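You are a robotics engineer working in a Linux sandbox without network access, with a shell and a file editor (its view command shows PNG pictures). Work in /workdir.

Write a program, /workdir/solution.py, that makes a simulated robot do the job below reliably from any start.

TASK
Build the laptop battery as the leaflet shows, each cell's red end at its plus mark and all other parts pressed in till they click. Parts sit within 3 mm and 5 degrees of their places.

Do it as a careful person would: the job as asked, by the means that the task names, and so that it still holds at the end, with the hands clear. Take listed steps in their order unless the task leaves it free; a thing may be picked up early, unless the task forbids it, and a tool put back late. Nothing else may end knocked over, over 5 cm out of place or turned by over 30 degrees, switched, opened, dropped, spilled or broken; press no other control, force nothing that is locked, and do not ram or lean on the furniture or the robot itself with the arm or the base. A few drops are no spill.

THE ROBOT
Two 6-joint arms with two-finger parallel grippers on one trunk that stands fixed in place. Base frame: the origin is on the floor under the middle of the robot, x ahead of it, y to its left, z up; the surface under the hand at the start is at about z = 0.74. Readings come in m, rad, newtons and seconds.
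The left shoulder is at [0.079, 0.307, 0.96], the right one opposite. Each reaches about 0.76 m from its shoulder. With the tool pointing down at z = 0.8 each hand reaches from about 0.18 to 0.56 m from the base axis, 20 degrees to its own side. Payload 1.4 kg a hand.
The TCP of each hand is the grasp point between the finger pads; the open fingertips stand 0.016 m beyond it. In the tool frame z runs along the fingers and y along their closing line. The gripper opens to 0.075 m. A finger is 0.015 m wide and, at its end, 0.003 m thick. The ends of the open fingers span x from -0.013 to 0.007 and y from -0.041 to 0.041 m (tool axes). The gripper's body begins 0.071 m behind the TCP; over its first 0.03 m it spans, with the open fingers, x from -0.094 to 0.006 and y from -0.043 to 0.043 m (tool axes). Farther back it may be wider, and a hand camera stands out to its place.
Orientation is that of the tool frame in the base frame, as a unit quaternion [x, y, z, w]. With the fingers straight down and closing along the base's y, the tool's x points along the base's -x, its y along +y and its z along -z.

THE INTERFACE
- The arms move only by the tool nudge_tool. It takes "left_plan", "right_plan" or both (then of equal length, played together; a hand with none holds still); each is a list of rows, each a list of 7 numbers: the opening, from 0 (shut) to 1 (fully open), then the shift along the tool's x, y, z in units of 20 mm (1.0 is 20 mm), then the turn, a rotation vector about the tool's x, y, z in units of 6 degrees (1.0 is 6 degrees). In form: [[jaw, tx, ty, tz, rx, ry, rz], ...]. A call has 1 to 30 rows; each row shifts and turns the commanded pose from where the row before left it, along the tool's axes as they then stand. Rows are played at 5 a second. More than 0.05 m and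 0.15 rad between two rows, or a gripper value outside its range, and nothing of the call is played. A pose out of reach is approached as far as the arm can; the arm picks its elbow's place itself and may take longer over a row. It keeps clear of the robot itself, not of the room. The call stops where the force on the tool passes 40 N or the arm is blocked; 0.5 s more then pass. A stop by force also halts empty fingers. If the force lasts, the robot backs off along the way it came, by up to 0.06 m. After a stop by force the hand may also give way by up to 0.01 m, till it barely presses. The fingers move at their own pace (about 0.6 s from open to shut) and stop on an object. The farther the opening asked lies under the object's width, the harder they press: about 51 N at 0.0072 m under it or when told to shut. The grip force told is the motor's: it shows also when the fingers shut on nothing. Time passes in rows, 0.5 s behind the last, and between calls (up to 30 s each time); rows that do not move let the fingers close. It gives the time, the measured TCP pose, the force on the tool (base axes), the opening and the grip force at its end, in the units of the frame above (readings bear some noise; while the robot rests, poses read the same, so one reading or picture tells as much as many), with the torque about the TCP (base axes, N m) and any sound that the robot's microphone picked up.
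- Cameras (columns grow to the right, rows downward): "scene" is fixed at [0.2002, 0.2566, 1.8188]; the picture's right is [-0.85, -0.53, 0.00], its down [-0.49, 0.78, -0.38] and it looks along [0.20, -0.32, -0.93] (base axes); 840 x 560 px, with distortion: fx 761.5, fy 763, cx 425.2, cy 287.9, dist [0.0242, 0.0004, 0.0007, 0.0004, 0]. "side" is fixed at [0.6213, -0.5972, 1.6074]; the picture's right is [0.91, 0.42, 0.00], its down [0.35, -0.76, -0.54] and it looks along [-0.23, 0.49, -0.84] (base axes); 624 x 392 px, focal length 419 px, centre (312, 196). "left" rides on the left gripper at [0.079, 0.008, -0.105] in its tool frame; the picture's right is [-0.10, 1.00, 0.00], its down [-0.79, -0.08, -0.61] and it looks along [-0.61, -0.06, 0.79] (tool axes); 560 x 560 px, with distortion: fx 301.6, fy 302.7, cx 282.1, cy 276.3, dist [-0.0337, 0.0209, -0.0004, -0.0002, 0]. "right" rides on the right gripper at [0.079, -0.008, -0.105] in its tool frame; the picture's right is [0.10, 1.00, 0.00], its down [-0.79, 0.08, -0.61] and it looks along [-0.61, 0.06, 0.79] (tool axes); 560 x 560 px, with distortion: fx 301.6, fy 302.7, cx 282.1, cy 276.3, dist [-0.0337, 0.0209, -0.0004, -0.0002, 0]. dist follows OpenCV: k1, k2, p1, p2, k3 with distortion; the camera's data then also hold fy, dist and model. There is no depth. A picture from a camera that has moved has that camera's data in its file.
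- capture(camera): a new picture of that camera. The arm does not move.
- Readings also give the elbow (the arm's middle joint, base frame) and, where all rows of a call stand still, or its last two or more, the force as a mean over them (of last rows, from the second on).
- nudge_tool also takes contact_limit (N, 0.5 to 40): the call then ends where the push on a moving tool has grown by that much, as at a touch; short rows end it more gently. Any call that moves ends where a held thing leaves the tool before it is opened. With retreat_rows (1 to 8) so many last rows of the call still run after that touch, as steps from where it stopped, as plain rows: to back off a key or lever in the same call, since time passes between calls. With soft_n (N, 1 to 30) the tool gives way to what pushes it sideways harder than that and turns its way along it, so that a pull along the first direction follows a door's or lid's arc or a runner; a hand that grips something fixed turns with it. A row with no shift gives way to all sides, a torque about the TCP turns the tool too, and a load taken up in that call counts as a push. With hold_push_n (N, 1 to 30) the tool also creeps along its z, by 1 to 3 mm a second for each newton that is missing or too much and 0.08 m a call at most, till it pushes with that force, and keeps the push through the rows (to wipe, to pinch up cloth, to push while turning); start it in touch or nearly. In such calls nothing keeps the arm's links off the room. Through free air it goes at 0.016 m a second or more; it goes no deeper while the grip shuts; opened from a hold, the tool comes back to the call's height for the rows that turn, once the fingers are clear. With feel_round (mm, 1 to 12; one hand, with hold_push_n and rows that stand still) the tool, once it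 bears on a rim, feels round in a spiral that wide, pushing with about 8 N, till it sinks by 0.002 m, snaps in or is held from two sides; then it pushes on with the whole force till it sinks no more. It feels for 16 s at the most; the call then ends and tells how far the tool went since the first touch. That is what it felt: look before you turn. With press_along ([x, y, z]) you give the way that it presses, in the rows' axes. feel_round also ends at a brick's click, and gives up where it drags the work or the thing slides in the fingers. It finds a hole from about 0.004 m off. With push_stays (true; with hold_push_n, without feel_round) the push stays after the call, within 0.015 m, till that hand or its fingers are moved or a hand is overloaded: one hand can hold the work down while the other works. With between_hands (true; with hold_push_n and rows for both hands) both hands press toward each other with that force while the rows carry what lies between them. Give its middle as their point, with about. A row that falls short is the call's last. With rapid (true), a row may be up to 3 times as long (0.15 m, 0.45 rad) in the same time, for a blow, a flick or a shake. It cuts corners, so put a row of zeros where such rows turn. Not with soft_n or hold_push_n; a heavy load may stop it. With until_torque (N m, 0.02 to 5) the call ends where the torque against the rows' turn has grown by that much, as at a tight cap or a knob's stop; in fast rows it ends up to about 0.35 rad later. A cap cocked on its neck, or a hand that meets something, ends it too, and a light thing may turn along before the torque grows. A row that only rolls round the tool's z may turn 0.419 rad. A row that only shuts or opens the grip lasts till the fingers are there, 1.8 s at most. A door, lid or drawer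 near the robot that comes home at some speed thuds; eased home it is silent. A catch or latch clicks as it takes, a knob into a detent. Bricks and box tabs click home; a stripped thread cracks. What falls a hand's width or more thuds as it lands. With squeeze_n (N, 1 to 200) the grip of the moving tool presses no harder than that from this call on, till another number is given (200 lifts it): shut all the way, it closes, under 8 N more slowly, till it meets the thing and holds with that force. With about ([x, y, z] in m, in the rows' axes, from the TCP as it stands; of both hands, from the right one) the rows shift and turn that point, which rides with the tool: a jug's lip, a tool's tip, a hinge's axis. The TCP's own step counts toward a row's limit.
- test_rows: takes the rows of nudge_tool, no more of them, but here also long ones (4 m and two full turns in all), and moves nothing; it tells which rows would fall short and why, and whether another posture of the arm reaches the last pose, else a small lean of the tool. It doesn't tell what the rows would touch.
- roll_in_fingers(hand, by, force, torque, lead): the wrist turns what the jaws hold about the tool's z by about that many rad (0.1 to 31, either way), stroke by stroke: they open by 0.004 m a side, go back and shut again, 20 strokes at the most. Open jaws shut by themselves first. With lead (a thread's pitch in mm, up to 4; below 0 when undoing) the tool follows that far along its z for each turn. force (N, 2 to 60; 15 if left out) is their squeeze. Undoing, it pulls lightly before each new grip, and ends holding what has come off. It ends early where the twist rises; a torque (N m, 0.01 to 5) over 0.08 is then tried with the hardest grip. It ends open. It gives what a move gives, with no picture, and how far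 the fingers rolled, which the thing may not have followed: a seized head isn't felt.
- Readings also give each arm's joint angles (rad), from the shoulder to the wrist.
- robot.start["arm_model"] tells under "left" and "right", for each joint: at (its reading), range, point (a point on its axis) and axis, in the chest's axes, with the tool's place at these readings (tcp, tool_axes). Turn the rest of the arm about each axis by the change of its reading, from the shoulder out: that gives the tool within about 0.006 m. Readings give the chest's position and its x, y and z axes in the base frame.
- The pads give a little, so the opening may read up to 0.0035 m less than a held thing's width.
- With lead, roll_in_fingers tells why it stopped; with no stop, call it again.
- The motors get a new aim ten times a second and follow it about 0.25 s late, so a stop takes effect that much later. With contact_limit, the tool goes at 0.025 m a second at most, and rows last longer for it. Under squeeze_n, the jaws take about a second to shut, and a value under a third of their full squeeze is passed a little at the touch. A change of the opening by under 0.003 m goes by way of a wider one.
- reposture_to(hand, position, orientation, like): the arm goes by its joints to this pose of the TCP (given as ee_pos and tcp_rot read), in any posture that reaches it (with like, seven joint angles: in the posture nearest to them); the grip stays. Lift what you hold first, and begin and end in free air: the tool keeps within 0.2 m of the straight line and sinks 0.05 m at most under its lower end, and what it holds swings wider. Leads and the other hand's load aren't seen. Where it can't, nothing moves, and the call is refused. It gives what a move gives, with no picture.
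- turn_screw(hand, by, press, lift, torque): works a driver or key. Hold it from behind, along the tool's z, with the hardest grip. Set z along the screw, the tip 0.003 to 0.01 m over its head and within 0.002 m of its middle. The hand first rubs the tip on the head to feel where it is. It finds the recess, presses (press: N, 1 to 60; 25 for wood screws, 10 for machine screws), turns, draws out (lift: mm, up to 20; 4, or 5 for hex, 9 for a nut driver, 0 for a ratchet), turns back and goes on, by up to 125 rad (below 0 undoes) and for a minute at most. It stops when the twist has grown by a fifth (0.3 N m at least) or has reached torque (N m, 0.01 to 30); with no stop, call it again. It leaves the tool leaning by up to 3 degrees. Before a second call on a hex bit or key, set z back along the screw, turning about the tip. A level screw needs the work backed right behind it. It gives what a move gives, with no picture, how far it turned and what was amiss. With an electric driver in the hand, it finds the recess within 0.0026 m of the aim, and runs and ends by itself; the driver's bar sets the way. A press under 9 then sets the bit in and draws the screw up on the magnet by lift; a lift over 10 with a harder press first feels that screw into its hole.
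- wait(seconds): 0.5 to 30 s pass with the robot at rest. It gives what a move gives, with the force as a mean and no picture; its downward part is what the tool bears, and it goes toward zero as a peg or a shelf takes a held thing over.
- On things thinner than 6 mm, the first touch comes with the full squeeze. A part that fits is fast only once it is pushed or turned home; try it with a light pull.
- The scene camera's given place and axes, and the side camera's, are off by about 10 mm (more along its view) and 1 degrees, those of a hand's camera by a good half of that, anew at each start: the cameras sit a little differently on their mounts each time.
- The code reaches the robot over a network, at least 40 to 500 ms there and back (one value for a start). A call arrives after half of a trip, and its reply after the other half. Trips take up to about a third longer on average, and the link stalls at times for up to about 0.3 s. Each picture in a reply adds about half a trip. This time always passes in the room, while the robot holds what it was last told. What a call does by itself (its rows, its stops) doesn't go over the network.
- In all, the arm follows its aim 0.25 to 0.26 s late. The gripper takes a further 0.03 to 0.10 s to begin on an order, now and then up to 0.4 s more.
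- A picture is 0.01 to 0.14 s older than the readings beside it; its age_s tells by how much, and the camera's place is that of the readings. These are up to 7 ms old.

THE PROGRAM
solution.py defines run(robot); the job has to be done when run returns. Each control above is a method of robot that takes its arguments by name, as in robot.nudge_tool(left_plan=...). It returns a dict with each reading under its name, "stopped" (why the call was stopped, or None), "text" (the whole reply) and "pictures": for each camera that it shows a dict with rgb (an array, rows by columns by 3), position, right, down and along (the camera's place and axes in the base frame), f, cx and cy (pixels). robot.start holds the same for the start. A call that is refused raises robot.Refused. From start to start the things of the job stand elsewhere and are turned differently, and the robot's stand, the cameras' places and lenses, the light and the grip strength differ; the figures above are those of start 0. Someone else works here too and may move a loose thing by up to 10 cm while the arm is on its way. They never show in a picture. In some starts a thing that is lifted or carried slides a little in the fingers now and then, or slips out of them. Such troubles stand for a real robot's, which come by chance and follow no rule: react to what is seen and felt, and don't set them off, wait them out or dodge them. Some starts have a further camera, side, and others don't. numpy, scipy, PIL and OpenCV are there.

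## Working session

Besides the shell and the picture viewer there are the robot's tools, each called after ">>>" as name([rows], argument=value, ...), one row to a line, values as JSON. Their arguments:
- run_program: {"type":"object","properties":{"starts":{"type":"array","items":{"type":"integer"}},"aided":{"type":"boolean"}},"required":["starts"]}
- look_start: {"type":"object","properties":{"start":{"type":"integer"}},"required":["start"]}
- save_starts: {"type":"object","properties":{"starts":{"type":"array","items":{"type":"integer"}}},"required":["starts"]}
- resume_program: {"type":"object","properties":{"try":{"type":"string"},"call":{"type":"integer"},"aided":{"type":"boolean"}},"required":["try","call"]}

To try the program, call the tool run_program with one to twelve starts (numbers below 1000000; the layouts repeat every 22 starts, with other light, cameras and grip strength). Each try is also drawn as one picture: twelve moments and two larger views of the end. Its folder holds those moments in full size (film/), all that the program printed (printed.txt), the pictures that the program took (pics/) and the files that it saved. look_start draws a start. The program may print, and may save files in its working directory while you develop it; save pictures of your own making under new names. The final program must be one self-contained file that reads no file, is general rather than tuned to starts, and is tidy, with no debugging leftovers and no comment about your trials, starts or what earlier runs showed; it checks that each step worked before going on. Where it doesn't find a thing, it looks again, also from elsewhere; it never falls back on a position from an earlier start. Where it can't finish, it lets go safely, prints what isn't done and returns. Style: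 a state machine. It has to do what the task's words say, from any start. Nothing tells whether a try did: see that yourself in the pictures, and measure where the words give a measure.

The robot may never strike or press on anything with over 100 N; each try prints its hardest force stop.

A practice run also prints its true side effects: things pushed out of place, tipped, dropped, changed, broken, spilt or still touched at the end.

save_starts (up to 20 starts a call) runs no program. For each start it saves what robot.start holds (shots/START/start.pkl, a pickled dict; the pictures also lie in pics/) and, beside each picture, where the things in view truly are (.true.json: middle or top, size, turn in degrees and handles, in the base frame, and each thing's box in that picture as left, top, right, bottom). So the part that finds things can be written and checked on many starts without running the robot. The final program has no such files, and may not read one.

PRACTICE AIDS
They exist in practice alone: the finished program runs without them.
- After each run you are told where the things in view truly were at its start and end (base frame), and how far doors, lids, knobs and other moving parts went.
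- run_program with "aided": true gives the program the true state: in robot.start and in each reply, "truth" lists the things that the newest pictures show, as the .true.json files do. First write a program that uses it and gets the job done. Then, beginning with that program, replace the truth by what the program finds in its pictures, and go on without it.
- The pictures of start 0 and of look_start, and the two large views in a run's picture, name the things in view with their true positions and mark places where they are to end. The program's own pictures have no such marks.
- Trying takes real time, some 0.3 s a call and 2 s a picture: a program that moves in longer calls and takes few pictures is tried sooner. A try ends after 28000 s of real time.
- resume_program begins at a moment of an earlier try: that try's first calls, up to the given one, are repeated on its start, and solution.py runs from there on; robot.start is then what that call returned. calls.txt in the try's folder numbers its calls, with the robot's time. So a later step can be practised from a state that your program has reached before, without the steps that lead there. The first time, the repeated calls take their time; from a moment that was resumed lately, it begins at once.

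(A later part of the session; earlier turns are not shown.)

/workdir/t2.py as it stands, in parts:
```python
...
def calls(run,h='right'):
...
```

```bash
cd /workdir; cat lg.py; cat ev.py | head -60; ls; ls runs 2>/dev/null | tail -5; cat opts.txt; cat wrap.py | head -120
```

```text
"compact log viewer: lg.py run from to [skip regex]"
import sys,glob,re
run=sys.argv[1]; a,b=int(sys.argv[2]),int(sys.argv[3]); skip=sys.argv[4] if len(sys.argv)>4 else 'look|found'
call=0; out=[]
for l in open(glob.glob('/workdir/runs/%s*/log.txt'%run)[0]):
    l=l.rstrip(); m=re.match(r'STATE (\w+) call (\d+) real\d+ cpu\d+ (\d+)(.*?)( HEARD.*)?$',l)
    if m: call=int(m[2]); l='\n%s@%d%s'%(m[1].upper(),call,(' #%s%s'%(m[3],m[4]) if m[1]=='choose' else '')+(m[5] or ''))
    elif re.match(r'  (%s)'%skip,l): l=l[l.index(' HEARD'):] if 'HEARD' in l else ''
    else:
        l=re.sub(r'-?\d+\.\d+',lambda x:x[0] if 'pick' in l or 'look' in l or 'found' in l or (x.start()<14 and '[' not in l[:x.start()]) else ('%.1f'%float(x[0])).replace('-0.0','0').replace('.0',''),l); l=' |'+l[1:]
    if a<=call<=b: out.append(l)
print(''.join(out))
"ev.py runprefix...: irregular events per part"
import sys,glob,re
for pre in sys.argv[1:]:
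  for d in sorted(glob.glob('/workdir/runs/%s*/'%pre)):
    out=[]; cur=None; n=None; call=0
    try: L=open(d+'log.txt').read().split('\n')
    except: continue
    for l in L:
        m=re.match(r'STATE (\w+) call (\d+) real\d+ cpu\d+ (\d+) ?(.*?)( HEARD.*)?$',l)
        if m:
            call=int(m[2])
            if m[3]!=n: n=m[3]; cur=[n+':'+(m[4].split() or [''])[-1][:5]+'@%d'%call]; out.append(cur); seen={}
            s=m[1]; seen[s]=seen.get(s,0)+1
            if s in('search','set_down','mend','take_back','recover','abandon','examine'): cur.append(s[:5].upper()+'@%d'%call)
            elif s=='insert' and seen[s]>1: cur.append('ins')
            elif s=='approach' and prev=='choose' and prev2=='approach': cur.append('moved')
            prev2=globals().get('prev'); prev=s
        elif cur is not None:
            w=l.split()
            if not w: continue
            if w[0]=='pick' and 'STAGED' in l: cur.append('stg%.0f'%float(w[2]))
            elif w[0]=='pick' and len(w)>2 and float(w[2])>40: cur.append('cost%.0f'%float(w[2]))
            elif w[0]=='astray': cur.append('astray%.0f'%float(w[1]))
            elif w[0]=='rub': cur.append('r')
            elif w[0]=='again': cur.append('a')
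            elif w[0]=='tapped' and cur[0].split(':')[1].startswith('cell'): cur.append('t')
            elif w[0]=='pinched': cur.append('p')
            elif w[0]=='gripped' and float(w[1])<0.002: cur.append('EMPTY')
            elif w[0]=='JOLT': cur.append(l.strip()[5:60])
            elif w[0]=='hold':
                x=float(l.split('[')[1].split()[0])
                if abs(x)>1.6 or float(w[1])<0.3: cur.append('h%.1f/%.1f'%(x,float(w[1])))
            elif w[0]=='Traceback': cur.append('TRACEBACK')
        if cur is not None and 'pop' in l: cur.append('POP')
    print(d.split('/')[-2],'|',' | '.join(re.sub(r'(r )+r',lambda m:'r%d'%m[0].count('r'),' '.join(c)) for c in out if len(c)>1 and c[1:]!=['p'])[:1500])
__pycache__
a.txt
b.txt
build.py
cal0.pkl
cams0.pkl
cols.pkl
crop.py
dev.py
e1.py
e10.py
e11.py
e12.py
e13.py
e14.py
e2.py
e3.py
e4.py
e5.py
e6.py
e7.py
e8.py
e9.py
ed.py
ends.py
ev.py
exp1.py
exp2.py
final.py
final_043.py
final_054.py
final_060.py
geo.py
grips.pkl
lg.py
opts.txt
ov.py
parts0.pkl
parts1.pkl
peek.py
pics
pics.py
plot.py
poses0.pkl
prog.py
runs
seq.py
sh.py
shots
sol_wrap.py
solution.py
src
src_c10
src_c11
src_c12
src_c13
src_c14
src_c15a
src_c15b
src_c16a
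start0
strip.py
t1.py
t10.py
t11.py
t12.py
t13.py
t14.py
t16.py
t17.py
t18.py
t19.py
t2.py
t20.py
t21.py
t22.py
t23.py
t24.py
t25.py
t26.py
t27.py
t28.py
t29.py
t3.py
t30.py
t31.py
t32.py
t33.py
t34.py
t35.py
t36.py
t37.py
t38.py
t39.py
t4.py
t40.py
t41.py
t42.py
t43.py
t44.py
t45.py
t46.py
t47.py
t48.py
t49.py
t5.py
t50.py
t51.py
t52.py
t53.py
t54.py
t55.py
t56.py
t57.py
t58.py
t59.py
t6.py
t60.py
t61.py
t62.py
t63.py
t64.py
t65.py
t66.py
t67.py
t68.py
t69.py
t7.py
t70.py
t8.py
t9.py
tr.py
traypar.pkl
trays.pkl
unused.py
v
wrap.py
x1.py
x2.py
060_start150
060_start151
060_start152
060_start153
060_start154
dict(truth=1,views=1,time=3600)
exec(open('/workdir/dev.py').read())
import os,traceback
STOP=eval(open('/workdir/opts.txt').read())
class Stop(Exception): pass
class P(pickle.Pickler):
    def persistent_id(s,o):
        if isinstance(o,Rec): return 'robot'
        if isinstance(o,Kind): return ('k',ALLK.index(o))
        if isinstance(o,Seat): return ('s',LEAFLET.index(o))
class U(pickle.Unpickler):
    def persistent_load(s,i): return s.robot if i=='robot' else ALLK[i[1]] if i[0]=='k' else LEAFLET[i[1]]
def loadjob(path,robot=None):
    import gzip
    u=U(gzip.open(path,'rb')); u.robot=robot; job=u.load()
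    job.bias=getattr(job,'bias',0); job.trim=getattr(job,'trim',0)
    if not hasattr(job,'ear'):
        job.ear=Ear(); job.ear.snaps=sum(x.kind is not CELL for x in job.fitted); job.pops=0; job.table.clutter=job.table.mat&False
        for a in job.arms: a.ear=job.ear; a.kin.straight=a.kin.low[2]-0.12; a.kin.low[2]+=0.07
        for p in job.loose:
            if p.kind is TAB: p.pose=p.pose@pose(rot_z(np.pi/2))
    for p in job.loose+([job.pick.part] if job.pick else []): p.doubtful=getattr(p,'doubtful',False); p.snags=getattr(p,'snags',0)
    if job.pick and not hasattr(job.pick,'blind'): job.pick.blind=False
    job.troubles=(Jolt,getattr(robot,'Refused',Jolt),ValueError)
    if job.pick: job.pick.passing=getattr(job.pick,'passing',False)
    job.suspect=getattr(job,'suspect',False); job.hunches=getattr(job,'hunches',[]); job.handled=getattr(job,'handled',False)
    if job.pick and not hasattr(job.pick,'rest'): job.pick.rest=np.eye(3)
    if job.pick and hasattr(job.pick,'width') and not hasattr(job.pick,'axis'): job.pick.axis=int(abs(job.pick.part.kind.size-job.pick.width).argmin())
    if STOP.get('table'):
        job.table,loose=pickle.load(open(STOP['table'],'rb')); job.loose=[Part(ALLK[k],T) for k,T in loose if ALLK[k] in [x.kind for x in job.seats]]
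    return job
def run(robot):
    import gzip
    robot=Rec(robot); log=open('log.txt','w'); t0=time.time(); S=type('S',(),{})(); S.view=None; S.heard=0; os.makedirs('o',exist_ok=True); os.makedirs('j',exist_ok=True)
    state='survey'
    if STOP.get('resume'):
        run_,n=STOP['resume']; f=sorted(glob.glob('/workdir/runs/%s*/j/%04d_*.pkl'%(run_,n)))[0]; job=loadjob(f,robot); state=f.split('/')[-1][5:-4]; robot.n=n
    else: job=Job(robot)
    def fmt(w):
        if isinstance(w,np.ndarray): return '['+' '.join('%.*f'%(1 if abs(w).max()>1.2 else 3,x) for x in w.ravel())+']'
        return '%.3g'%w if isinstance(w,(float,np.floating)) else str(w)
    def say(*words,view=None,shown=None,goal=None,job=None,pick=0,views=None,trouble=None,J=job):
        if isinstance(trouble,ValueError): traceback.print_exc(file=log); print('VALUEERROR')
        words=list(words); A=J.arm
        if view is not None:
            S.view=view
            if J.table is None: return
            words.append('pic%d'%robot.n)
            if STOP.get('truth') and J.seats:
                k=J.seats[0].kind; c=A.pose[:2,3]
                words+=[(t['centre'],t['yaw'],t['tilt']) for t in robot.last.get('truth',[]) if k.name.split()[-1] in t['name'] and np.linalg.norm(np.array(t['centre'][:2])-c)<0.05]
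        if shown is not None:
            im=overlay(S.view,shown+J.bodies(J.pick and J.pick.part),2); cv2.imwrite('o/%04d.jpg'%robot.n,im[100:900,160:960,::-1],[1,85])
        if goal is not None and J.hold is not None: words+=[mmdeg(inv(goal)@J.held_pose()),'F',A.force]
        if job is not None:
            if STOP.get('first') and words[1]=='choose' and len(J.seats)==len(LEAFLET): J.seats=J.seats[STOP['first']:]
            words+=['call',robot.n,'real%.0f cpu%.0f'%(time.time()-t0,time.process_time()),len(J.fitted),J.seats[0].kind.name if J.seats else '']
            if words[1] in ('search_tray','choose','carry','set_down','search','check','press','insert','grip'):
                with gzip.open('j/%04d_%s.pkl'%(robot.n,words[1]),'wb',1) as f: P(f).dump(J)
            if len(J.fitted)>=STOP.get('n',99) or time.time()-t0>STOP.get('time',1e9): raise Stop
        if pick:
            T=pick.part.pose@pick.grip; z=T[:3,2]; words+=[pick.arm.hand,pick.cost,'DRAG' if isinstance(pick,Rake) else 'direct' if pick.direct else 'STAGED',pick.part.pose[:3,3],'yaw %.0f'%np.degrees(yaw_of(pick.part.pose)),'tilt %.0f'%np.degrees(np.arccos(min(1,-z[2]))),'toolyaw %.0f'%(np.degrees(np.arctan2(T[1,1],T[0,1]))-90),'open %.1f w %.1f'%(pick.opening*1e3,getattr(pick,'width',0)*1e3),'along %.0f'%(apply(pick.grip,[.001,0,.013])[0]*1e3)]
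        if views is not None:
            vs=[]
            for v in views:
                import copy; v=copy.copy(v); v.tone=v.tone.astype(np.float16); vs.append(v)
            if STOP.get('views'): pickle.dump(dict(views=vs,jig=J.jig.pose),open('survey.pkl','wb'))
        if robot.sounds: words+=['HEARD']+robot.sounds; robot.sounds=[]
        print(*map(fmt,words),file=log,flush=True)
    prog.say=say
    job.ear.snaps-=0
    if STOP.get('deaf'):
        hear=Ear.hear; left=[1]
        def deaf(self,reply):
            if left and 'snap' in (reply.get('heard') or ''): left.pop(); return
            hear(self,reply)
        Ear.hear=deaf
    todo=list(STOP.get('drop',[])); real=Job.carry
    def carry(self):
        name=self.seats[0].kind.name[:4]
        if len(self.fitted) in todo: name=len(self.fitted)
        if name not in todo: return real(self)
        todo.remove(name); A=self.arm
        if STOP.get('over')==2:
            rg=np.random.default_rng(robot.n); seat=self.seats[0]; c=seating_costs(A,seat,self.tray.pose,self.hold[None],self.around())[0]; W=self.tray.pose@seat.ways[c.argmin()]
            for _ in range(30):
                G=pose(rot_z(rg.normal()*0.35)@W[:3,:3],apply(self.tray.pose,(rg.uniform(-.018,.028),np.clip(seat.pose[1,3]+rg.normal()*0.04,-.1,.1),0.045)))@self.hold
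                if A.room(G)>0.05: break
            self.travel(G)
        elif STOP.get('over'): self.travel(shifted(self.tray.pose@self.seats[0].pose@self.hold,UP*0.03))
        else: A.line(shifted(A.pose,-0.015*UP)@pose(rot([0.6,0,0])))
        A.set_opening(0.045); self.rise(0.03); A.set_opening(0); raise Jolt('SABOTAGE')
    Job.carry=carry
    try: job.run(getattr(job,state))
    except Stop: print('dev stop')
    except Exception: traceback.print_exc(file=log); print(traceback.format_exc()[-300:])
    print('fitted',len(job.fitted),'calls',robot.n,'real %.0f'%(time.time()-t0))
```

```bash
cd /workdir; ls runs/060_start144; cat runs/060_start144/printed.txt; wc -l runs/060_start144/calls.txt; sed -n '1,3p' runs/060_start144/calls.txt | cut -c1-400; tail -150 runs/060_start144/calls.txt | cut -c1-150 | head -150; sed -n 1,120p src/h_arm.py
```

```text
calls.txt
film
film.png
pics
printed.txt
solution.py
A part has popped loose and is pressed in again.
A part has popped loose and is pressed in again.
The lid is not home and is taken out again.
A part has popped loose and is pressed in again.
The lid is not home and is taken out again.
The lid is not home and is taken out again.
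The lid is not home and is taken out again.
Giving up: the lid would not go in.
Not done: lid, locking tab, locking tab, grey pad, grey pad
1381 runs/060_start144/calls.txt
1 4.4 s nudge_tool
2 7.5 s nudge_tool
3 7.8 s capture
1232 2502.7 s nudge_tool
1233 2503.1 s capture
1234 2509.3 s nudge_tool
1235 2509.6 s capture
1236 2516.1 s nudge_tool
1237 2516.4 s capture
1238 2523.9 s nudge_tool
1239 2529.4 s nudge_tool
1240 2529.7 s capture
1241 2537.6 s nudge_tool
1242 2541.9 s nudge_tool
1243 2542.2 s capture
1244 2548.2 s nudge_tool
1245 2548.7 s capture
1246 2554.6 s nudge_tool
1247 2554.9 s capture
1248 2561.3 s nudge_tool
1249 2565.6 s nudge_tool
1250 2567.0 s nudge_tool
1251 2567.3 s capture
1252 2571.2 s nudge_tool
1253 2575.4 s nudge_tool
1254 2579.4 s nudge_tool
1255 2579.8 s capture
1256 2586.1 s nudge_tool
1257 2590.0 s nudge_tool
1258 2590.3 s capture
1259 2595.9 s nudge_tool
1260 2599.8 s nudge_tool
1261 2600.2 s capture
1262 2605.8 s nudge_tool
1263 2610.3 s nudge_tool
1264 2610.6 s capture
1265 2617.7 s nudge_tool
1266 2622.0 s nudge_tool
1267 2622.3 s capture
1268 2628.6 s nudge_tool
1269 2632.1 s nudge_tool
1270 2632.4 s capture
1271 2638.3 s nudge_tool
1272 2638.6 s capture
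1273 2641.1 s nudge_tool
1274 2641.4 s capture
1275 2644.2 s nudge_tool
1276 2644.5 s capture
1277 2646.9 s nudge_tool
1278 2647.2 s capture
1279 2653.2 s nudge_tool
1280 2657.6 s nudge_tool
1281 2657.9 s capture
1282 2661.0 s nudge_tool
1283 2661.3 s capture
1284 2684.8 s nudge_tool
1285 2685.1 s capture
1286 2690.2 s nudge_tool
1287 2690.5 s capture
1288 2697.0 s nudge_tool
1289 2697.3 s capture
1290 2704.5 s nudge_tool
1291 2704.9 s capture
1292 2711.9 s nudge_tool
1293 2712.2 s capture
1294 2719.0 s nudge_tool
1295 2722.9 s nudge_tool
1296 2723.2 s capture
1297 2729.6 s nudge_tool
1298 2733.8 s nudge_tool
1299 2734.2 s capture
1300 2740.1 s nudge_tool
1301 2740.4 s capture
1302 2747.9 s nudge_tool
1303 2748.2 s capture
1304 2753.6 s nudge_tool
1305 2756.6 s nudge_tool
1306 2756.9 s capture
1307 2762.5 s nudge_tool
1308 2766.6 s nudge_tool
1309 2766.9 s capture
1310 2773.2 s nudge_tool
1311 2776.9 s nudge_tool
1312 2777.2 s capture
1313 2783.1 s nudge_tool
1314 2785.8 s nudge_tool
1315 2786.1 s capture
1316 2791.0 s nudge_tool
1317 2793.7 s nudge_tool
1318 2794.0 s capture
1319 2798.8 s nudge_tool
1320 2802.8 s nudge_tool
1321 2803.1 s capture
1322 2809.3 s nudge_tool
1323 2813.2 s nudge_tool
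1324 2813.5 s capture
1325 2819.4 s nudge_tool
1326 2819.7 s capture
1327 2822.2 s nudge_tool
1328 2822.6 s capture
1329 2825.0 s nudge_tool
1330 2825.3 s capture
1331 2827.8 s nudge_tool
1332 2828.1 s capture
1333 2834.2 s nudge_tool
1334 2838.6 s nudge_tool
1335 2838.9 s capture
1336 2842.0 s nudge_tool
1337 2842.3 s capture
1338 2867.1 s nudge_tool
1339 2867.4 s capture
1340 2871.6 s nudge_tool
1341 2872.0 s capture
1342 2878.8 s nudge_tool
1343 2879.2 s capture
1344 2885.9 s nudge_tool
1345 2886.2 s capture
1346 2893.3 s nudge_tool
1347 2893.6 s capture
1348 2901.3 s nudge_tool
1349 2906.8 s nudge_tool
1350 2907.1 s capture
1351 2915.3 s nudge_tool
1352 2919.6 s nudge_tool
1353 2919.9 s capture
1354 2927.0 s nudge_tool
1355 2927.3 s capture
1356 2934.4 s nudge_tool
1357 2934.7 s capture
1358 2942.2 s nudge_tool
1359 2946.5 s nudge_tool
1360 2948.0 s nudge_tool
1361 2948.3 s capture
1362 2953.0 s nudge_tool
1363 2957.2 s nudge_tool
1364 2961.4 s nudge_tool
1365 2961.7 s capture
1366 2968.5 s nudge_tool
1367 2972.3 s nudge_tool
1368 2972.6 s capture
1369 2979.0 s nudge_tool
1370 2983.0 s nudge_tool
1371 2983.3 s capture
1372 2989.9 s nudge_tool
1373 2994.4 s nudge_tool
1374 2994.7 s capture
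1375 3001.5 s nudge_tool
1376 3006.0 s nudge_tool
1377 3006.3 s capture
1378 3012.7 s nudge_tool
1379 3016.2 s nudge_tool
1380 3016.5 s capture
1381 3022.2 s nudge_tool


class Friction:
    """How far the joints rest from their aims: a Kalman filter.

    For each joint an offset and a friction, both with a part that goes with the load; a shift of the whole aim
    that wanders with the way commanded; and a drift, since the robot rounds its aim at each row."""

    GUESS = np.array([[0, -1, -1.5, -0.5, 0, 0], [0, -0.1, 0, 0, 0, 0], [3.8, 6, 5.8, 6.3, 4.8, 5], [0, 1.05, 0.5, 0, 0, 0]]) * 1e-3
    PRIOR = np.array([[1, 2, 2, 1.5, 1, 1], [0, 0.3, 0.3, 1, 1, 0], [1, 2, 2, 1.5, 1, 1], [0, 0.3, 0.3, 1, 1, 0]]) * 1e-3
    SCATTER = np.array([1.0, 2.8, 2.0, 1.4, 2.0, 2.2]) * 1e-3
    DRIFT = np.r_[[7e-5] * 6, np.zeros(21), [0.03 * MM] * 3]
    WANDER, RANGE = 1.3 * MM, 25 * MM

    def __init__(self, calibration):
        self.kin, self.load = calibration.kin, calibration.load
        self.x = np.r_[self.GUESS.ravel(), np.zeros(6)]
        self.P = np.diag(np.r_[self.PRIOR.ravel(), [self.WANDER] * 3, np.zeros(3)] ** 2)

    def slope(self, q, way):
        load = self.load(q)
        return np.hstack([np.diag(f) for f in (np.ones(6), load, way, way * abs(load))]
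                         + [-np.linalg.inv(self.kin.jacobian(q))[:, :3]] * 2)

    def lead(self, q, way):
        return self.slope(q, way) @ self.x

    def travel(self, distance, rows):
        keep = np.r_[np.ones(24), [math.exp(-distance / self.RANGE)] * 3, np.ones(3)]
        self.x *= keep
        self.P = self.P * np.outer(keep, keep) + np.diag((1 - keep ** 2) * self.WANDER ** 2 + rows * self.DRIFT ** 2)

    def restart(self):
        """Forget the drift, as the aim has been set anew."""
        keep = np.arange(30) < 27
        self.x *= keep
        self.P = self.P * np.outer(keep, keep) + np.diag(1500 * self.DRIFT ** 2)

    def learn(self, q, aim, way):
        """Take in where the joints came to rest; way is 0 for those that were not drawn along."""
        k = way != 0
        H = self.slope(q, way)[k]
        S = H @ self.P @ H.T + np.diag(self.SCATTER[k] ** 2)
        miss = (aim - q)[k] - H @ self.x
        if k.any() and miss @ np.linalg.solve(S, miss) < 30:
            gain = self.P @ H.T @ np.linalg.inv(S)
            self.x += gain @ miss
            self.P -= gain @ S @ gain.T


# ---------------------------------------------------------------- the arms

BEAM_FRONT, BEAM_TOP, BEAM_MARGIN = 0.147, 0.854, 0.019
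HULL = MM * np.array([(x, side * y, z) for side in (-1, 1)
                      for x, y, z in ((-91, 59, -66), (3, 50, -66), (-90, 64, -94), (4, 80, -104), (89, 18, -129))])
SIGHT = MM * np.linspace((69, 0, -105), (15, 0, 20), 8)


def beam_gap(P):
    """How much nearer sets of points (the last axis but one) may come to the beam that carries the arms."""
    return np.hypot(np.maximum(P[..., 0] - BEAM_FRONT, 0), np.maximum(P[..., 2] - BEAM_TOP, 0)).min(-1) - BEAM_MARGIN


class Jolt(Exception):
    """A move was stopped by the robot, or could not be made."""


class Ear:
    """Counts the parts that were heard to snap in and to pop loose."""

    def __init__(self):
        self.snaps = self.pops = 0

    def hear(self, reply):
        heard = reply.get("heard") or ""
        self.snaps, self.pops = self.snaps + heard.count("snap"), self.pops + heard.count("pop")

    @property
    def fast(self):
        return self.snaps - self.pops


class Arm:
    """One arm. Its poses are true poses of the tool; calibration and friction turn them into rows."""

    STIFFNESS, URGE = np.array([80.0, 80.0, 80.0, 12.0, 12.0, 12.0]), 0.002

    def __init__(self, robot, hand, estimate, ear):
        start = robot.start
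        self.robot, self.hand, self.ear = robot, hand, ear
        self.kin = Kinematics(start["arm_model"][hand], pose(np.array(start["chest axes"]).T, start["chest position"]))
        self.calibration = Calibration(self.kin, estimate)
        self.friction = Friction(self.calibration)
        self.told_mount = inv(self.kin.tool) @ View(start["pictures"][hand]).told
        self.mount, self.balance = self.told_mount, np.ones(3)
        self.q, self.side, self.way = self.kin.at.copy(), np.zeros(6), np.zeros(6)
        self.command = self.kin.tool.copy()
        self.jaw, self.opening = 1.0, start[hand + "_opening"]
        self.force = np.zeros(3)

    @property
    def pose(self):
        return self.calibration.true_pose(self.q, self.side)

    def room(self, T):
        """How far the joints are from their limits (rad), or the gripper from the beam (dm), at each of a stack of poses."""
        T = self.calibration.as_read(T)
        q = self.kin.solve(T)
        return np.min([self.kin.room(q - self.calibration.x[2]), q[..., 2] - self.kin.low[2] + 0.05,
                       10 * beam_gap(placed(T, HULL)) - 0.03], 0)

    def bend(self, T):
        """How far the elbow is from straight at each of a stack of poses."""
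        return self.kin.solve(self.calibration.as_read(T))[..., 2] - self.kin.straight

    def within_reach(self, T, bend=0.4, room=0.05):
        """T, drawn toward the arm's base as far as it must be to leave the elbow so much bent and the joints that much room."""
        inward, distances = unit((self.kin.base - T[:3, 3]) * [1, 1, 0]), np.arange(0, 0.12, 0.005)
        poses = shifted(T, distances[:, None] * inward)
        return poses[(np.minimum(np.minimum(self.room(poses) - room, self.bend(poses) - bend), 0) - 0.3 * distances).argmax()]
```

```bash
cd /workdir; ls runs/060_start144/pics | grep png | sed -n '1,400p' | tr '\n' ' ' | cut -c1-6000; cat seq.py; sed -n 120,268p src/h_arm.py
```

```text
000_left.png 000_right.png 000_scene.png 000_side.png 004_right.png 006_right.png 009_right.png 012_right.png 014_right.png 017_right.png 019_right.png 022_right.png 027_right.png 031_right.png 033_right.png 036_right.png 038_right.png 041_right.png 043_right.png 047_right.png 051_right.png 053_right.png 056_right.png 060_left.png 062_left.png 065_left.png 068_left.png 070_left.png 073_left.png 075_left.png 078_left.png 082_left.png 084_left.png 086_left.png 089_left.png 091_left.png 093_left.png 096_left.png 098_left.png 1003_right.png 1007_right.png 1009_right.png 100_left.png 1022_right.png 1029_right.png 1035_right.png 1037_right.png 1039_right.png 103_left.png 1052_left.png 1054_left.png 105_left.png 1062_left.png 1063_left.png 1086_left.png 1096_left.png 1100_left.png 1103_left.png 1105_left.png 1107_left.png 1109_left.png 110_right.png 1112_left.png 1114_left.png 1118_left.png 1122_right.png 1125_left.png 1127_left.png 1129_left.png 1131_left.png 1133_left.png 1136_left.png 1138_left.png 113_right.png 1141_left.png 1144_right.png 1147_left.png 1150_right.png 1153_left.png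 1156_right.png 1159_right.png 1162_left.png 1166_right.png 1168_right.png 1170_right.png 1172_right.png 1174_right.png 1177_left.png 1179_left.png 1181_left.png 1183_left.png 1185_left.png 1187_left.png 1189_left.png 1191_left.png 1193_left.png 1197_right.png 1200_left.png 1202_left.png 1204_left.png 1208_right.png 1212_left.png 1215_right.png 1218_left.png 121_right.png 1221_right.png 1224_left.png 1227_right.png 1229_right.png 1232_right.png 1234_right.png 1236_right.png 1239_left.png 1241_left.png 1243_left.png 1245_left.png 1247_left.png 1249_left.png 1251_left.png 1254_right.png 1257_left.png 1259_left.png 125_right.png 1261_left.png 1264_right.png 1268_left.png 1271_right.png 1274_left.png 1277_right.png 1280_left.png 1283_right.png 1285_right.png 1287_right.png 1289_right.png 128_right.png 1291_right.png 1294_left.png 1296_left.png 1298_left.png 1300_left.png 1302_left.png 1304_left.png 1307_left.png 1310_right.png 1313_left.png 1315_left.png 1317_left.png 1321_right.png 1325_left.png 1328_right.png 1331_left.png 1334_right.png 1337_left.png 1340_right.png 1342_right.png 1344_right.png 1346_right.png 1348_right.png 1352_left.png 1354_left.png 1356_left.png 1358_left.png 1360_left.png 1362_left.png 1364_left.png 1367_right.png 1370_left.png 1372_left.png 1374_left.png 1377_right.png 1380_left.png 1383_right.png 1386_left.png 1390_right.png 1393_left.png 1396_right.png 1398_right.png 1400_right.png 1402_right.png 1404_right.png 1407_left.png 1409_left.png 1411_left.png 1413_left.png 1415_left.png 1417_left.png 1419_left.png 1422_right.png 1425_left.png 1427_left.png 1429_left.png 1434_right.png 1438_left.png 143_right.png 1441_right.png 1444_left.png 1447_right.png 1450_left.png 1453_right.png 153_right.png 155_right.png 163_right.png 168_right.png 170_right.png 190_right.png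 203_left.png 205_left.png 213_left.png 218_left.png 220_left.png 228_left.png 240_right.png 242_right.png 254_right.png 259_right.png 269_left.png 271_left.png 280_left.png 285_left.png 287_left.png 294_left.png 304_left.png 306_left.png 317_left.png 322_left.png 324_left.png 336_left.png 347_left.png 349_left.png 360_left.png 365_left.png 367_left.png 377_left.png 388_right.png 390_right.png 397_right.png 402_right.png 404_right.png 416_right.png 425_right.png 428_right.png 437_right.png 441_right.png 443_right.png 454_right.png 464_left.png 466_left.png 479_left.png 481_left.png 488_left.png 493_left.png 495_left.png 500_left.png 502_left.png 511_left.png 521_left.png 523_left.png 531_left.png 535_left.png 537_left.png 542_left.png 544_left.png 547_left.png 555_left.png 559_left.png 561_left.png 567_left.png 569_left.png 571_left.png 580_left.png 584_left.png 586_left.png 591_left.png 593_left.png 595_left.png 602_left.png 606_left.png 608_left.png 618_left.png 621_left.png 623_left.png 632_left.png 636_left.png 638_left.png 644_left.png 647_left.png 657_left.png 669_left.png 671_left.png 678_left.png 683_left.png 685_left.png 691_left.png 698_left.png 705_left.png 708_left.png 710_left.png 718_left.png 719_left.png 724_left.png 733_left.png 742_left.png 752_left.png 763_left.png 772_left.png 781_left.png 791_left.png 802_left.png 813_left.png 815_left.png 822_left.png 828_left.png 830_left.png 839_left.png 844_left.png 851_left.png 853_left.png 855_left.png 862_left.png 863_left.png 869_left.png 878_left.png 880_left.png 890_left.png 895_left.png 897_left.png 907_left.png 913_left.png 922_left.png 924_left.png 934_left.png 936_left.png 944_left.png 946_left.png 954_left.png 956_left.png 958_left.png 970_right.png 972_right.png 979_right.png 980_right.png 984_right.png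 992_right.png 994_right.png 
"seq.py dir from to [step] : montage of pictures (centre crops)"
import sys,glob,numpy as np,cv2,os
d=glob.glob('runs/%s*'%sys.argv[1])[0]; a,b=int(sys.argv[2]),int(sys.argv[3]); st=int(sys.argv[4]) if len(sys.argv)>4 else 1
fs=sorted([(int(os.path.basename(f).split('_')[0]),f) for f in glob.glob(d+'/pics/*.png')]); fs=[x for x in fs if a<=x[0]<=b][::st][:48]
ims=[]
for n,f in fs:
    im=cv2.imread(f)[120:440,120:440]; im=cv2.resize(im,(220,220),interpolation=cv2.INTER_AREA); im=np.uint8(255*(im/255.)**0.75)
    cv2.putText(im,os.path.basename(f)[:-4][:6],(3,16),0,0.55,(0,255,255),2); ims.append(im)
while len(ims)%8: ims.append(0*ims[0])
cv2.imwrite('v/seq.png',np.vstack([np.hstack(ims[k:k+8]) for k in range(0,len(ims),8)]))
        return poses[(np.minimum(np.minimum(self.room(poses) - room, self.bend(poses) - bend), 0) - 0.3 * distances).argmax()]

    def _take(self, q):
        self.side = np.clip(self.side + (q - self.q) / 0.003, -1, 1)
        self.q = q

    def _read(self, reply):
        """Take in a reply; place, orientation and joint angles together give finer angles than each alone."""
        q = np.array(reply[self.hand + "_joint angles"])[Kinematics.JOINTS]
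        T = self.kin.forward(q)
        turn = Rotation.from_quat(reply[self.hand + "_tcp_rot"]).as_matrix() @ T[:3, :3].T
        weights = 1 / np.array([0.04 * MM] * 3 + [0.0007] * 3)
        J = self.kin.jacobian(q) * weights[:, None]
        miss = np.r_[reply[self.hand + "_ee_pos"] - T[:3, 3], rotvec(turn)] * weights
        self._take(q + np.linalg.solve(J.T @ J + np.eye(6) / 0.0004 ** 2, J.T @ miss))
        self.opening, self.force = reply[self.hand + "_opening"], np.array(reply[self.hand + "_force"])
        self.ear.hear(reply)

    def look(self):
        reply = self.robot.capture(camera=self.hand)
        self.ear.hear(reply)
        view = View(reply["pictures"][self.hand], self.balance)
        self._take(self.kin.inverse(view.told @ inv(self.told_mount)))
        view.T, view.hidden = self.pose @ self.mount, gripper_mask(view, self.mount, self.opening)
        return view

    def _rows_to(self, aim):
        """Rows from the present command to these joint angles; the straighter the elbow, the shorter they are."""
        start, goal, rows = self.command, self.kin.forward(aim), []
        distance, angle = gap(start, goal)
        elbows = self.kin.solve(start)[2], aim[2]
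        bend = max(min(elbows) - self.kin.straight, 0.15)
        count = math.ceil(max(distance / min(0.045, 0.06 * bend), angle / 0.14, abs(elbows[1] - elbows[0]) / (0.16 * bend), 0.5))
        for k in range(count):
            T = blend(start, goal, (k + 1) / count)
            T[:3, 3] = np.round(T[:3, 3], 4)
            step = untwist(inv(self.command) @ T)
            rows.append([self.jaw] + (step[:3] / 0.02).tolist() + (step[3:] / (6 * DEGREE)).tolist())
            self.command = T
        self.friction.travel(distance, count)
        return rows

    def _send(self, rows, **options):
        """Play rows; false if they were cut short by the arm's reach, or because a thing that was let go stayed behind."""
        for first in range(0, len(rows), 30):
            reply = self.robot.nudge_tool(**{self.hand + "_plan": rows[first:first + 30]}, **options)
            self._read(reply)
            if reply["stopped"] or "out of reach" in reply["text"]:
                self.let_be()
                if not reply["stopped"] or self.jaw > 0 and "left the tool" in reply["stopped"]:
                    return False
                raise Jolt(reply["stopped"])
        return True

    def let_be(self):
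        """Set the command to where the tool is."""
        T = self.kin.forward(self.q)
        T[:3, 3] = np.round(T[:3, 3], 4)
        self.command, self.way = T, np.zeros(6)
        self.friction.restart()
        self._read(self.robot.reposture_to(hand=self.hand, position=T[:3, 3].tolist(),
                                           orientation=Rotation.from_matrix(T[:3, :3]).as_quat().tolist()))

    def play(self, goals, pushes=None):
        """Pass through these joint readings, leading each joint by its friction; pushes are forces to exert there.

        False if the arm ends far from the last of them."""
        start, at, rows = self.q, self.q, []
        drawn, turned = np.zeros(6), self.q
        for k, q in enumerate(goals):
            moves = abs(q - at) > 0.0007
            turned = np.where(moves & (np.sign(q - at) != drawn), at, turned)
            drawn, at = np.where(moves, np.sign(q - at), drawn), np.where(moves, q, at)
            self.way = np.where(drawn != 0, drawn, 0.6 * self.way)
            aim = q + self.friction.lead(q, self.way)
            if pushes is not None:
                aim += self.kin.jacobian(q)[:3].T @ pushes[k] / self.STIFFNESS
            rows += self._rows_to(np.clip(aim, self.kin.low + 0.01, self.kin.high - 0.01))
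        if not self._send(rows + [[self.jaw] + [0.0] * 6] * (1 + (abs(goals[-1] - start).max() > 0.15))):
            return False
        distance, angle = gap(self.kin.forward(self.q), self.kin.forward(goals[-1]))
        if distance > 0.02 or angle > 0.08:
            say("  astray", distance * 1e3, angle * 57.3, self.q[2])
            self.let_be()
            return False
        if pushes is None:
            self.friction.learn(self.q, self.kin.inverse(self.command), drawn * ((self.q - turned) * drawn > 0.002))
        return True

    def joints(self, poses):
        """The joint readings along a way of true poses."""
        if self.room(np.array(poses)).min() < -0.04:
            raise Jolt("out of reach")
        q, side, out = self.q, self.side, []
        for T in poses:
            side = np.clip(side + (self.calibration.readings(T, side) - q) / 0.003, -1, 1)
            q = self.calibration.readings(T, side)
            out.append(q)
        return out

    def line(self, T, step=0.008, push=None):
        """A straight move that eases out; with push, it ends exerting that force and may meet things."""
        for _ in range(2):
            start = self.pose
            distance, angle = gap(start, T)
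            count = math.ceil(max(distance / step, angle / 0.08)) + 1
            shares = [min(1.0, (k + 1) / max(count - 0.6, 1)) for k in range(count)]
            pushes = None if push is None else [np.zeros(3)] * (count - 1) + [np.asarray(push, float)]
            if self.play(self.joints([blend(start, T, s) for s in shares]), pushes) or push is not None:
                return
        raise Jolt("the arm does not get to its goal")

    def swing(self, T, step=0.035):
        """A move by the joints that eases in and out."""
        goal = self.joints([T])[0]
        distance, angle = gap(self.pose, T)
        count = math.ceil(max(distance / step, angle / 0.12, abs(goal - self.q).max() / 0.12)) + 2
        speeds = np.minimum(np.minimum(np.arange(1, count + 1) / 2, np.arange(count, 0, -1) ** 2 / 6), 1)
        if not self.play([self.q + s * (goal - self.q) for s in np.cumsum(speeds) / speeds.sum()]):
            self.line(T, 0.015)

    def settle(self, T, allowed, point=(0.0, 0.0, TIP), tries=4):
        """Bring a point of the tool to its place at T, within the allowed shifts and turns (base axes).

        The wrist alone is finer than the whole arm, so it is used where it will do. A joint that sticks is urged harder."""
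        urge = np.zeros(6)
        for attempt in range(tries + 1):
            now = self.pose
            miss = np.r_[apply(T, point) - apply(now, point), rotvec(T[:3, :3] @ now[:3, :3].T)] / allowed
            if abs(miss).max() < 1 or attempt == tries:
                return abs(miss).max() < 1
            J = carry(pose(None, now[:3, 3] - apply(now, point))) @ self.kin.jacobian(self.q) / allowed[:, None]
            step = np.r_[np.zeros(3), np.linalg.lstsq(J[:, 3:], miss, rcond=None)[0]]
            if abs(miss - J @ step).max() > 0.9:
                step = np.linalg.solve(J, miss)
            before, urge = self.q, urge * (urge * step > 0)
            self.play([before + step + urge])
            urge = np.clip(urge + step, -self.URGE, self.URGE) * (abs(self.q - before) < 0.3 * abs(step))

    def relax(self):
        """Take the strain off the joints, so that the tool stays put when it is freed."""
        self.way = np.zeros(6)
        self.play([self.q], [np.zeros(3)])

    def set_opening(self, opening, squeeze=200):
        self.jaw = float(np.clip(opening / FULL_OPENING, 0, 1))
        for _ in range(2):
            if self._send([[self.jaw] + [0.0] * 6] * 2, squeeze_n=squeeze):
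                return
```

```bash
cd /workdir; python seq.py 060_start144 900 1112; python - <<'E'
import glob,os
caps=[int(l.split()[0]) for l in open('/workdir/runs/060_start144/calls.txt') if 'capture' in l]
ps=sorted(int(os.path.basename(f).split('_')[0]) for f in glob.glob('/workdir/runs/060_start144/pics/*.png'))[4:]
print(len(caps),len(ps))
print([(p,c) for p,c in zip(ps,caps) if 900<p<1115])
E
sed -n 925,1020p runs/060_start144/calls.txt | tr '\n' ';' | sed 's/nudge_tool/n/g; s/ s / /g'
```

```text
340 340
[(907, 848), (913, 853), (922, 862), (924, 864), (934, 874), (936, 876), (944, 884), (946, 886), (954, 894), (956, 896), (958, 898), (970, 909), (972, 911), (979, 918), (980, 919), (984, 923), (992, 931), (994, 933), (1003, 942), (1007, 946), (1009, 948), (1022, 960), (1029, 967), (1035, 973), (1037, 975), (1039, 977), (1052, 990), (1054, 992), (1062, 1000), (1063, 1001), (1086, 1023), (1096, 1033), (1100, 1037), (1103, 1040), (1105, 1042), (1107, 1044), (1109, 1046), (1112, 1048), (1114, 1050)]
925 1617.5 n;926 1618.8 n;927 1620.2 n;928 1622.2 n;929 1624.1 n;930 1625.7 n;931 1626.0 capture;932 1629.5 n;933 1629.8 capture;934 1631.8 n;935 1633.1 n;936 1635.3 n;937 1636.5 n;938 1638.5 n;939 1640.3 n;940 1641.9 n;941 1643.7 n;942 1644.0 capture;943 1646.2 n;944 1650.6 n;945 1652.0 n;946 1652.3 capture;947 1654.2 n;948 1654.5 capture;949 1656.8 n;950 1658.0 n;951 1659.3 n;952 1660.5 n;953 1661.7 n;954 1662.9 n;955 1664.1 n;956 1665.4 n;957 1666.6 n;958 1668.1 n;959 1670.2 n;960 1670.5 capture;961 1673.1 n;962 1674.3 n;963 1675.5 n;964 1677.9 n;965 1679.3 n;966 1681.8 n;967 1682.1 capture;968 1685.0 n;969 1686.2 n;970 1689.1 n;971 1690.5 n;972 1693.0 n;973 1693.3 capture;974 1696.2 n;975 1696.5 capture;976 1699.0 n;977 1699.3 capture;978 1701.1 n;979 1703.3 n;980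 1704.5 n;981 1705.7 n;982 1707.7 n;983 1709.5 n;984 1711.1 n;985 1712.5 n;986 1713.9 n;987 1716.3 n;988 1721.9 n;989 1726.7 n;990 1727.0 capture;991 1729.8 n;992 1730.2 capture;993 1731.9 n;994 1734.2 n;995 1735.4 n;996 1737.4 n;997 1739.1 n;998 1740.7 n;999 1742.6 n;1000 1742.9 capture;1001 1743.5 capture;1002 1746.7 n;1003 1749.7 n;1004 1750.7 reposture_to;1005 1752.5 n;1006 1753.6 reposture_to;1007 1755.4 n;1008 1756.4 reposture_to;1009 1758.5 n;1010 1759.6 reposture_to;1011 1761.6 n;1012 1764.8 n;1013 1767.1 n;1014 1768.1 reposture_to;1015 1769.9 n;1016 1771.0 reposture_to;1017 1772.8 n;1018 1773.9 reposture_to;1019 1775.9 n;1020 1778.5 n;
```

View /workdir/v/seq.png

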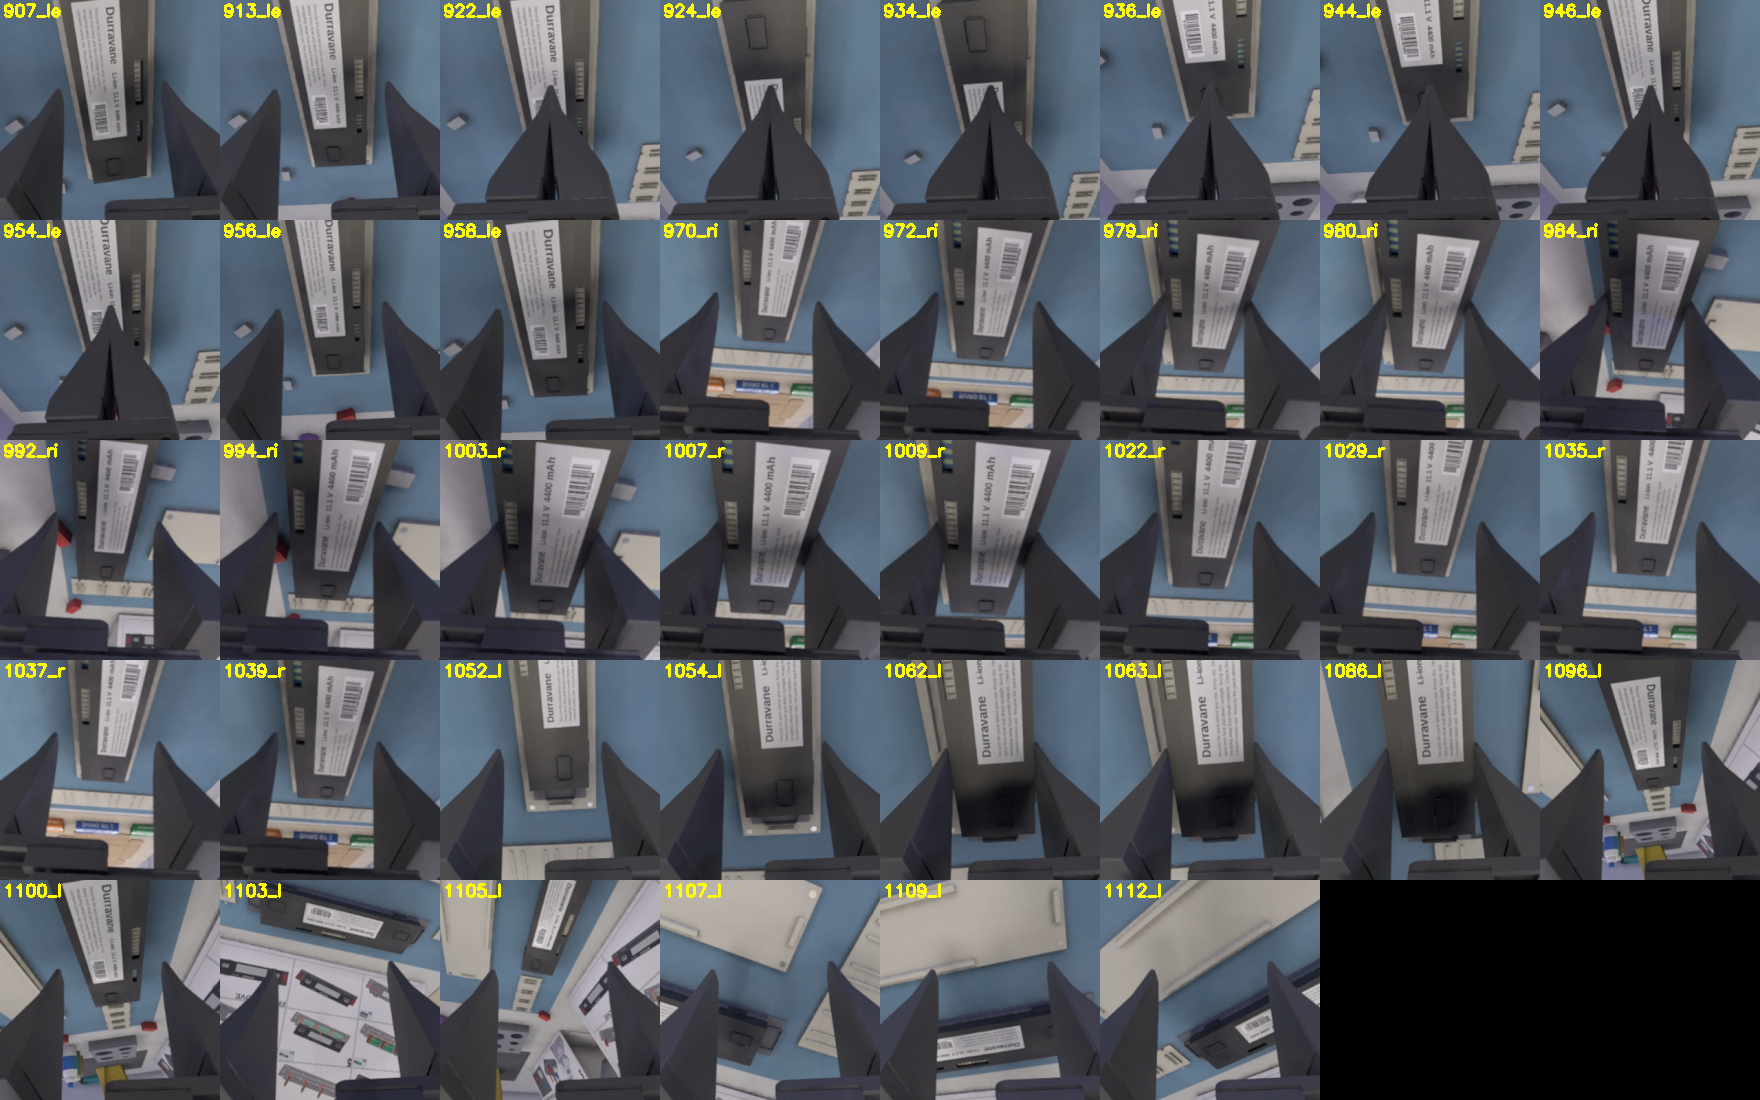

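```bash
cd /workdir; python seq.py 060_start144 660 915; python - <<'E'
import glob,os
caps=[int(l.split()[0]) for l in open('/workdir/runs/060_start144/calls.txt') if 'capture' in l]
ps=sorted(int(os.path.basename(f).split('_')[0]) for f in glob.glob('/workdir/runs/060_start144/pics/*.png'))[4:]
print([(p,c) for p,c in zip(ps,caps) if 660<p<915])
E
```

```text
[(669, 616), (671, 618), (678, 625), (683, 629), (685, 631), (691, 637), (698, 644), (705, 651), (708, 654), (710, 656), (718, 663), (719, 664), (724, 669), (733, 678), (742, 687), (752, 696), (763, 707), (772, 716), (781, 725), (791, 734), (802, 745), (813, 756), (815, 758), (822, 765), (828, 770), (830, 772), (839, 781), (844, 786), (851, 793), (853, 795), (855, 797), (862, 804), (863, 805), (869, 810), (878, 819), (880, 821), (890, 831), (895, 836), (897, 838), (907, 848), (913, 853)]
```

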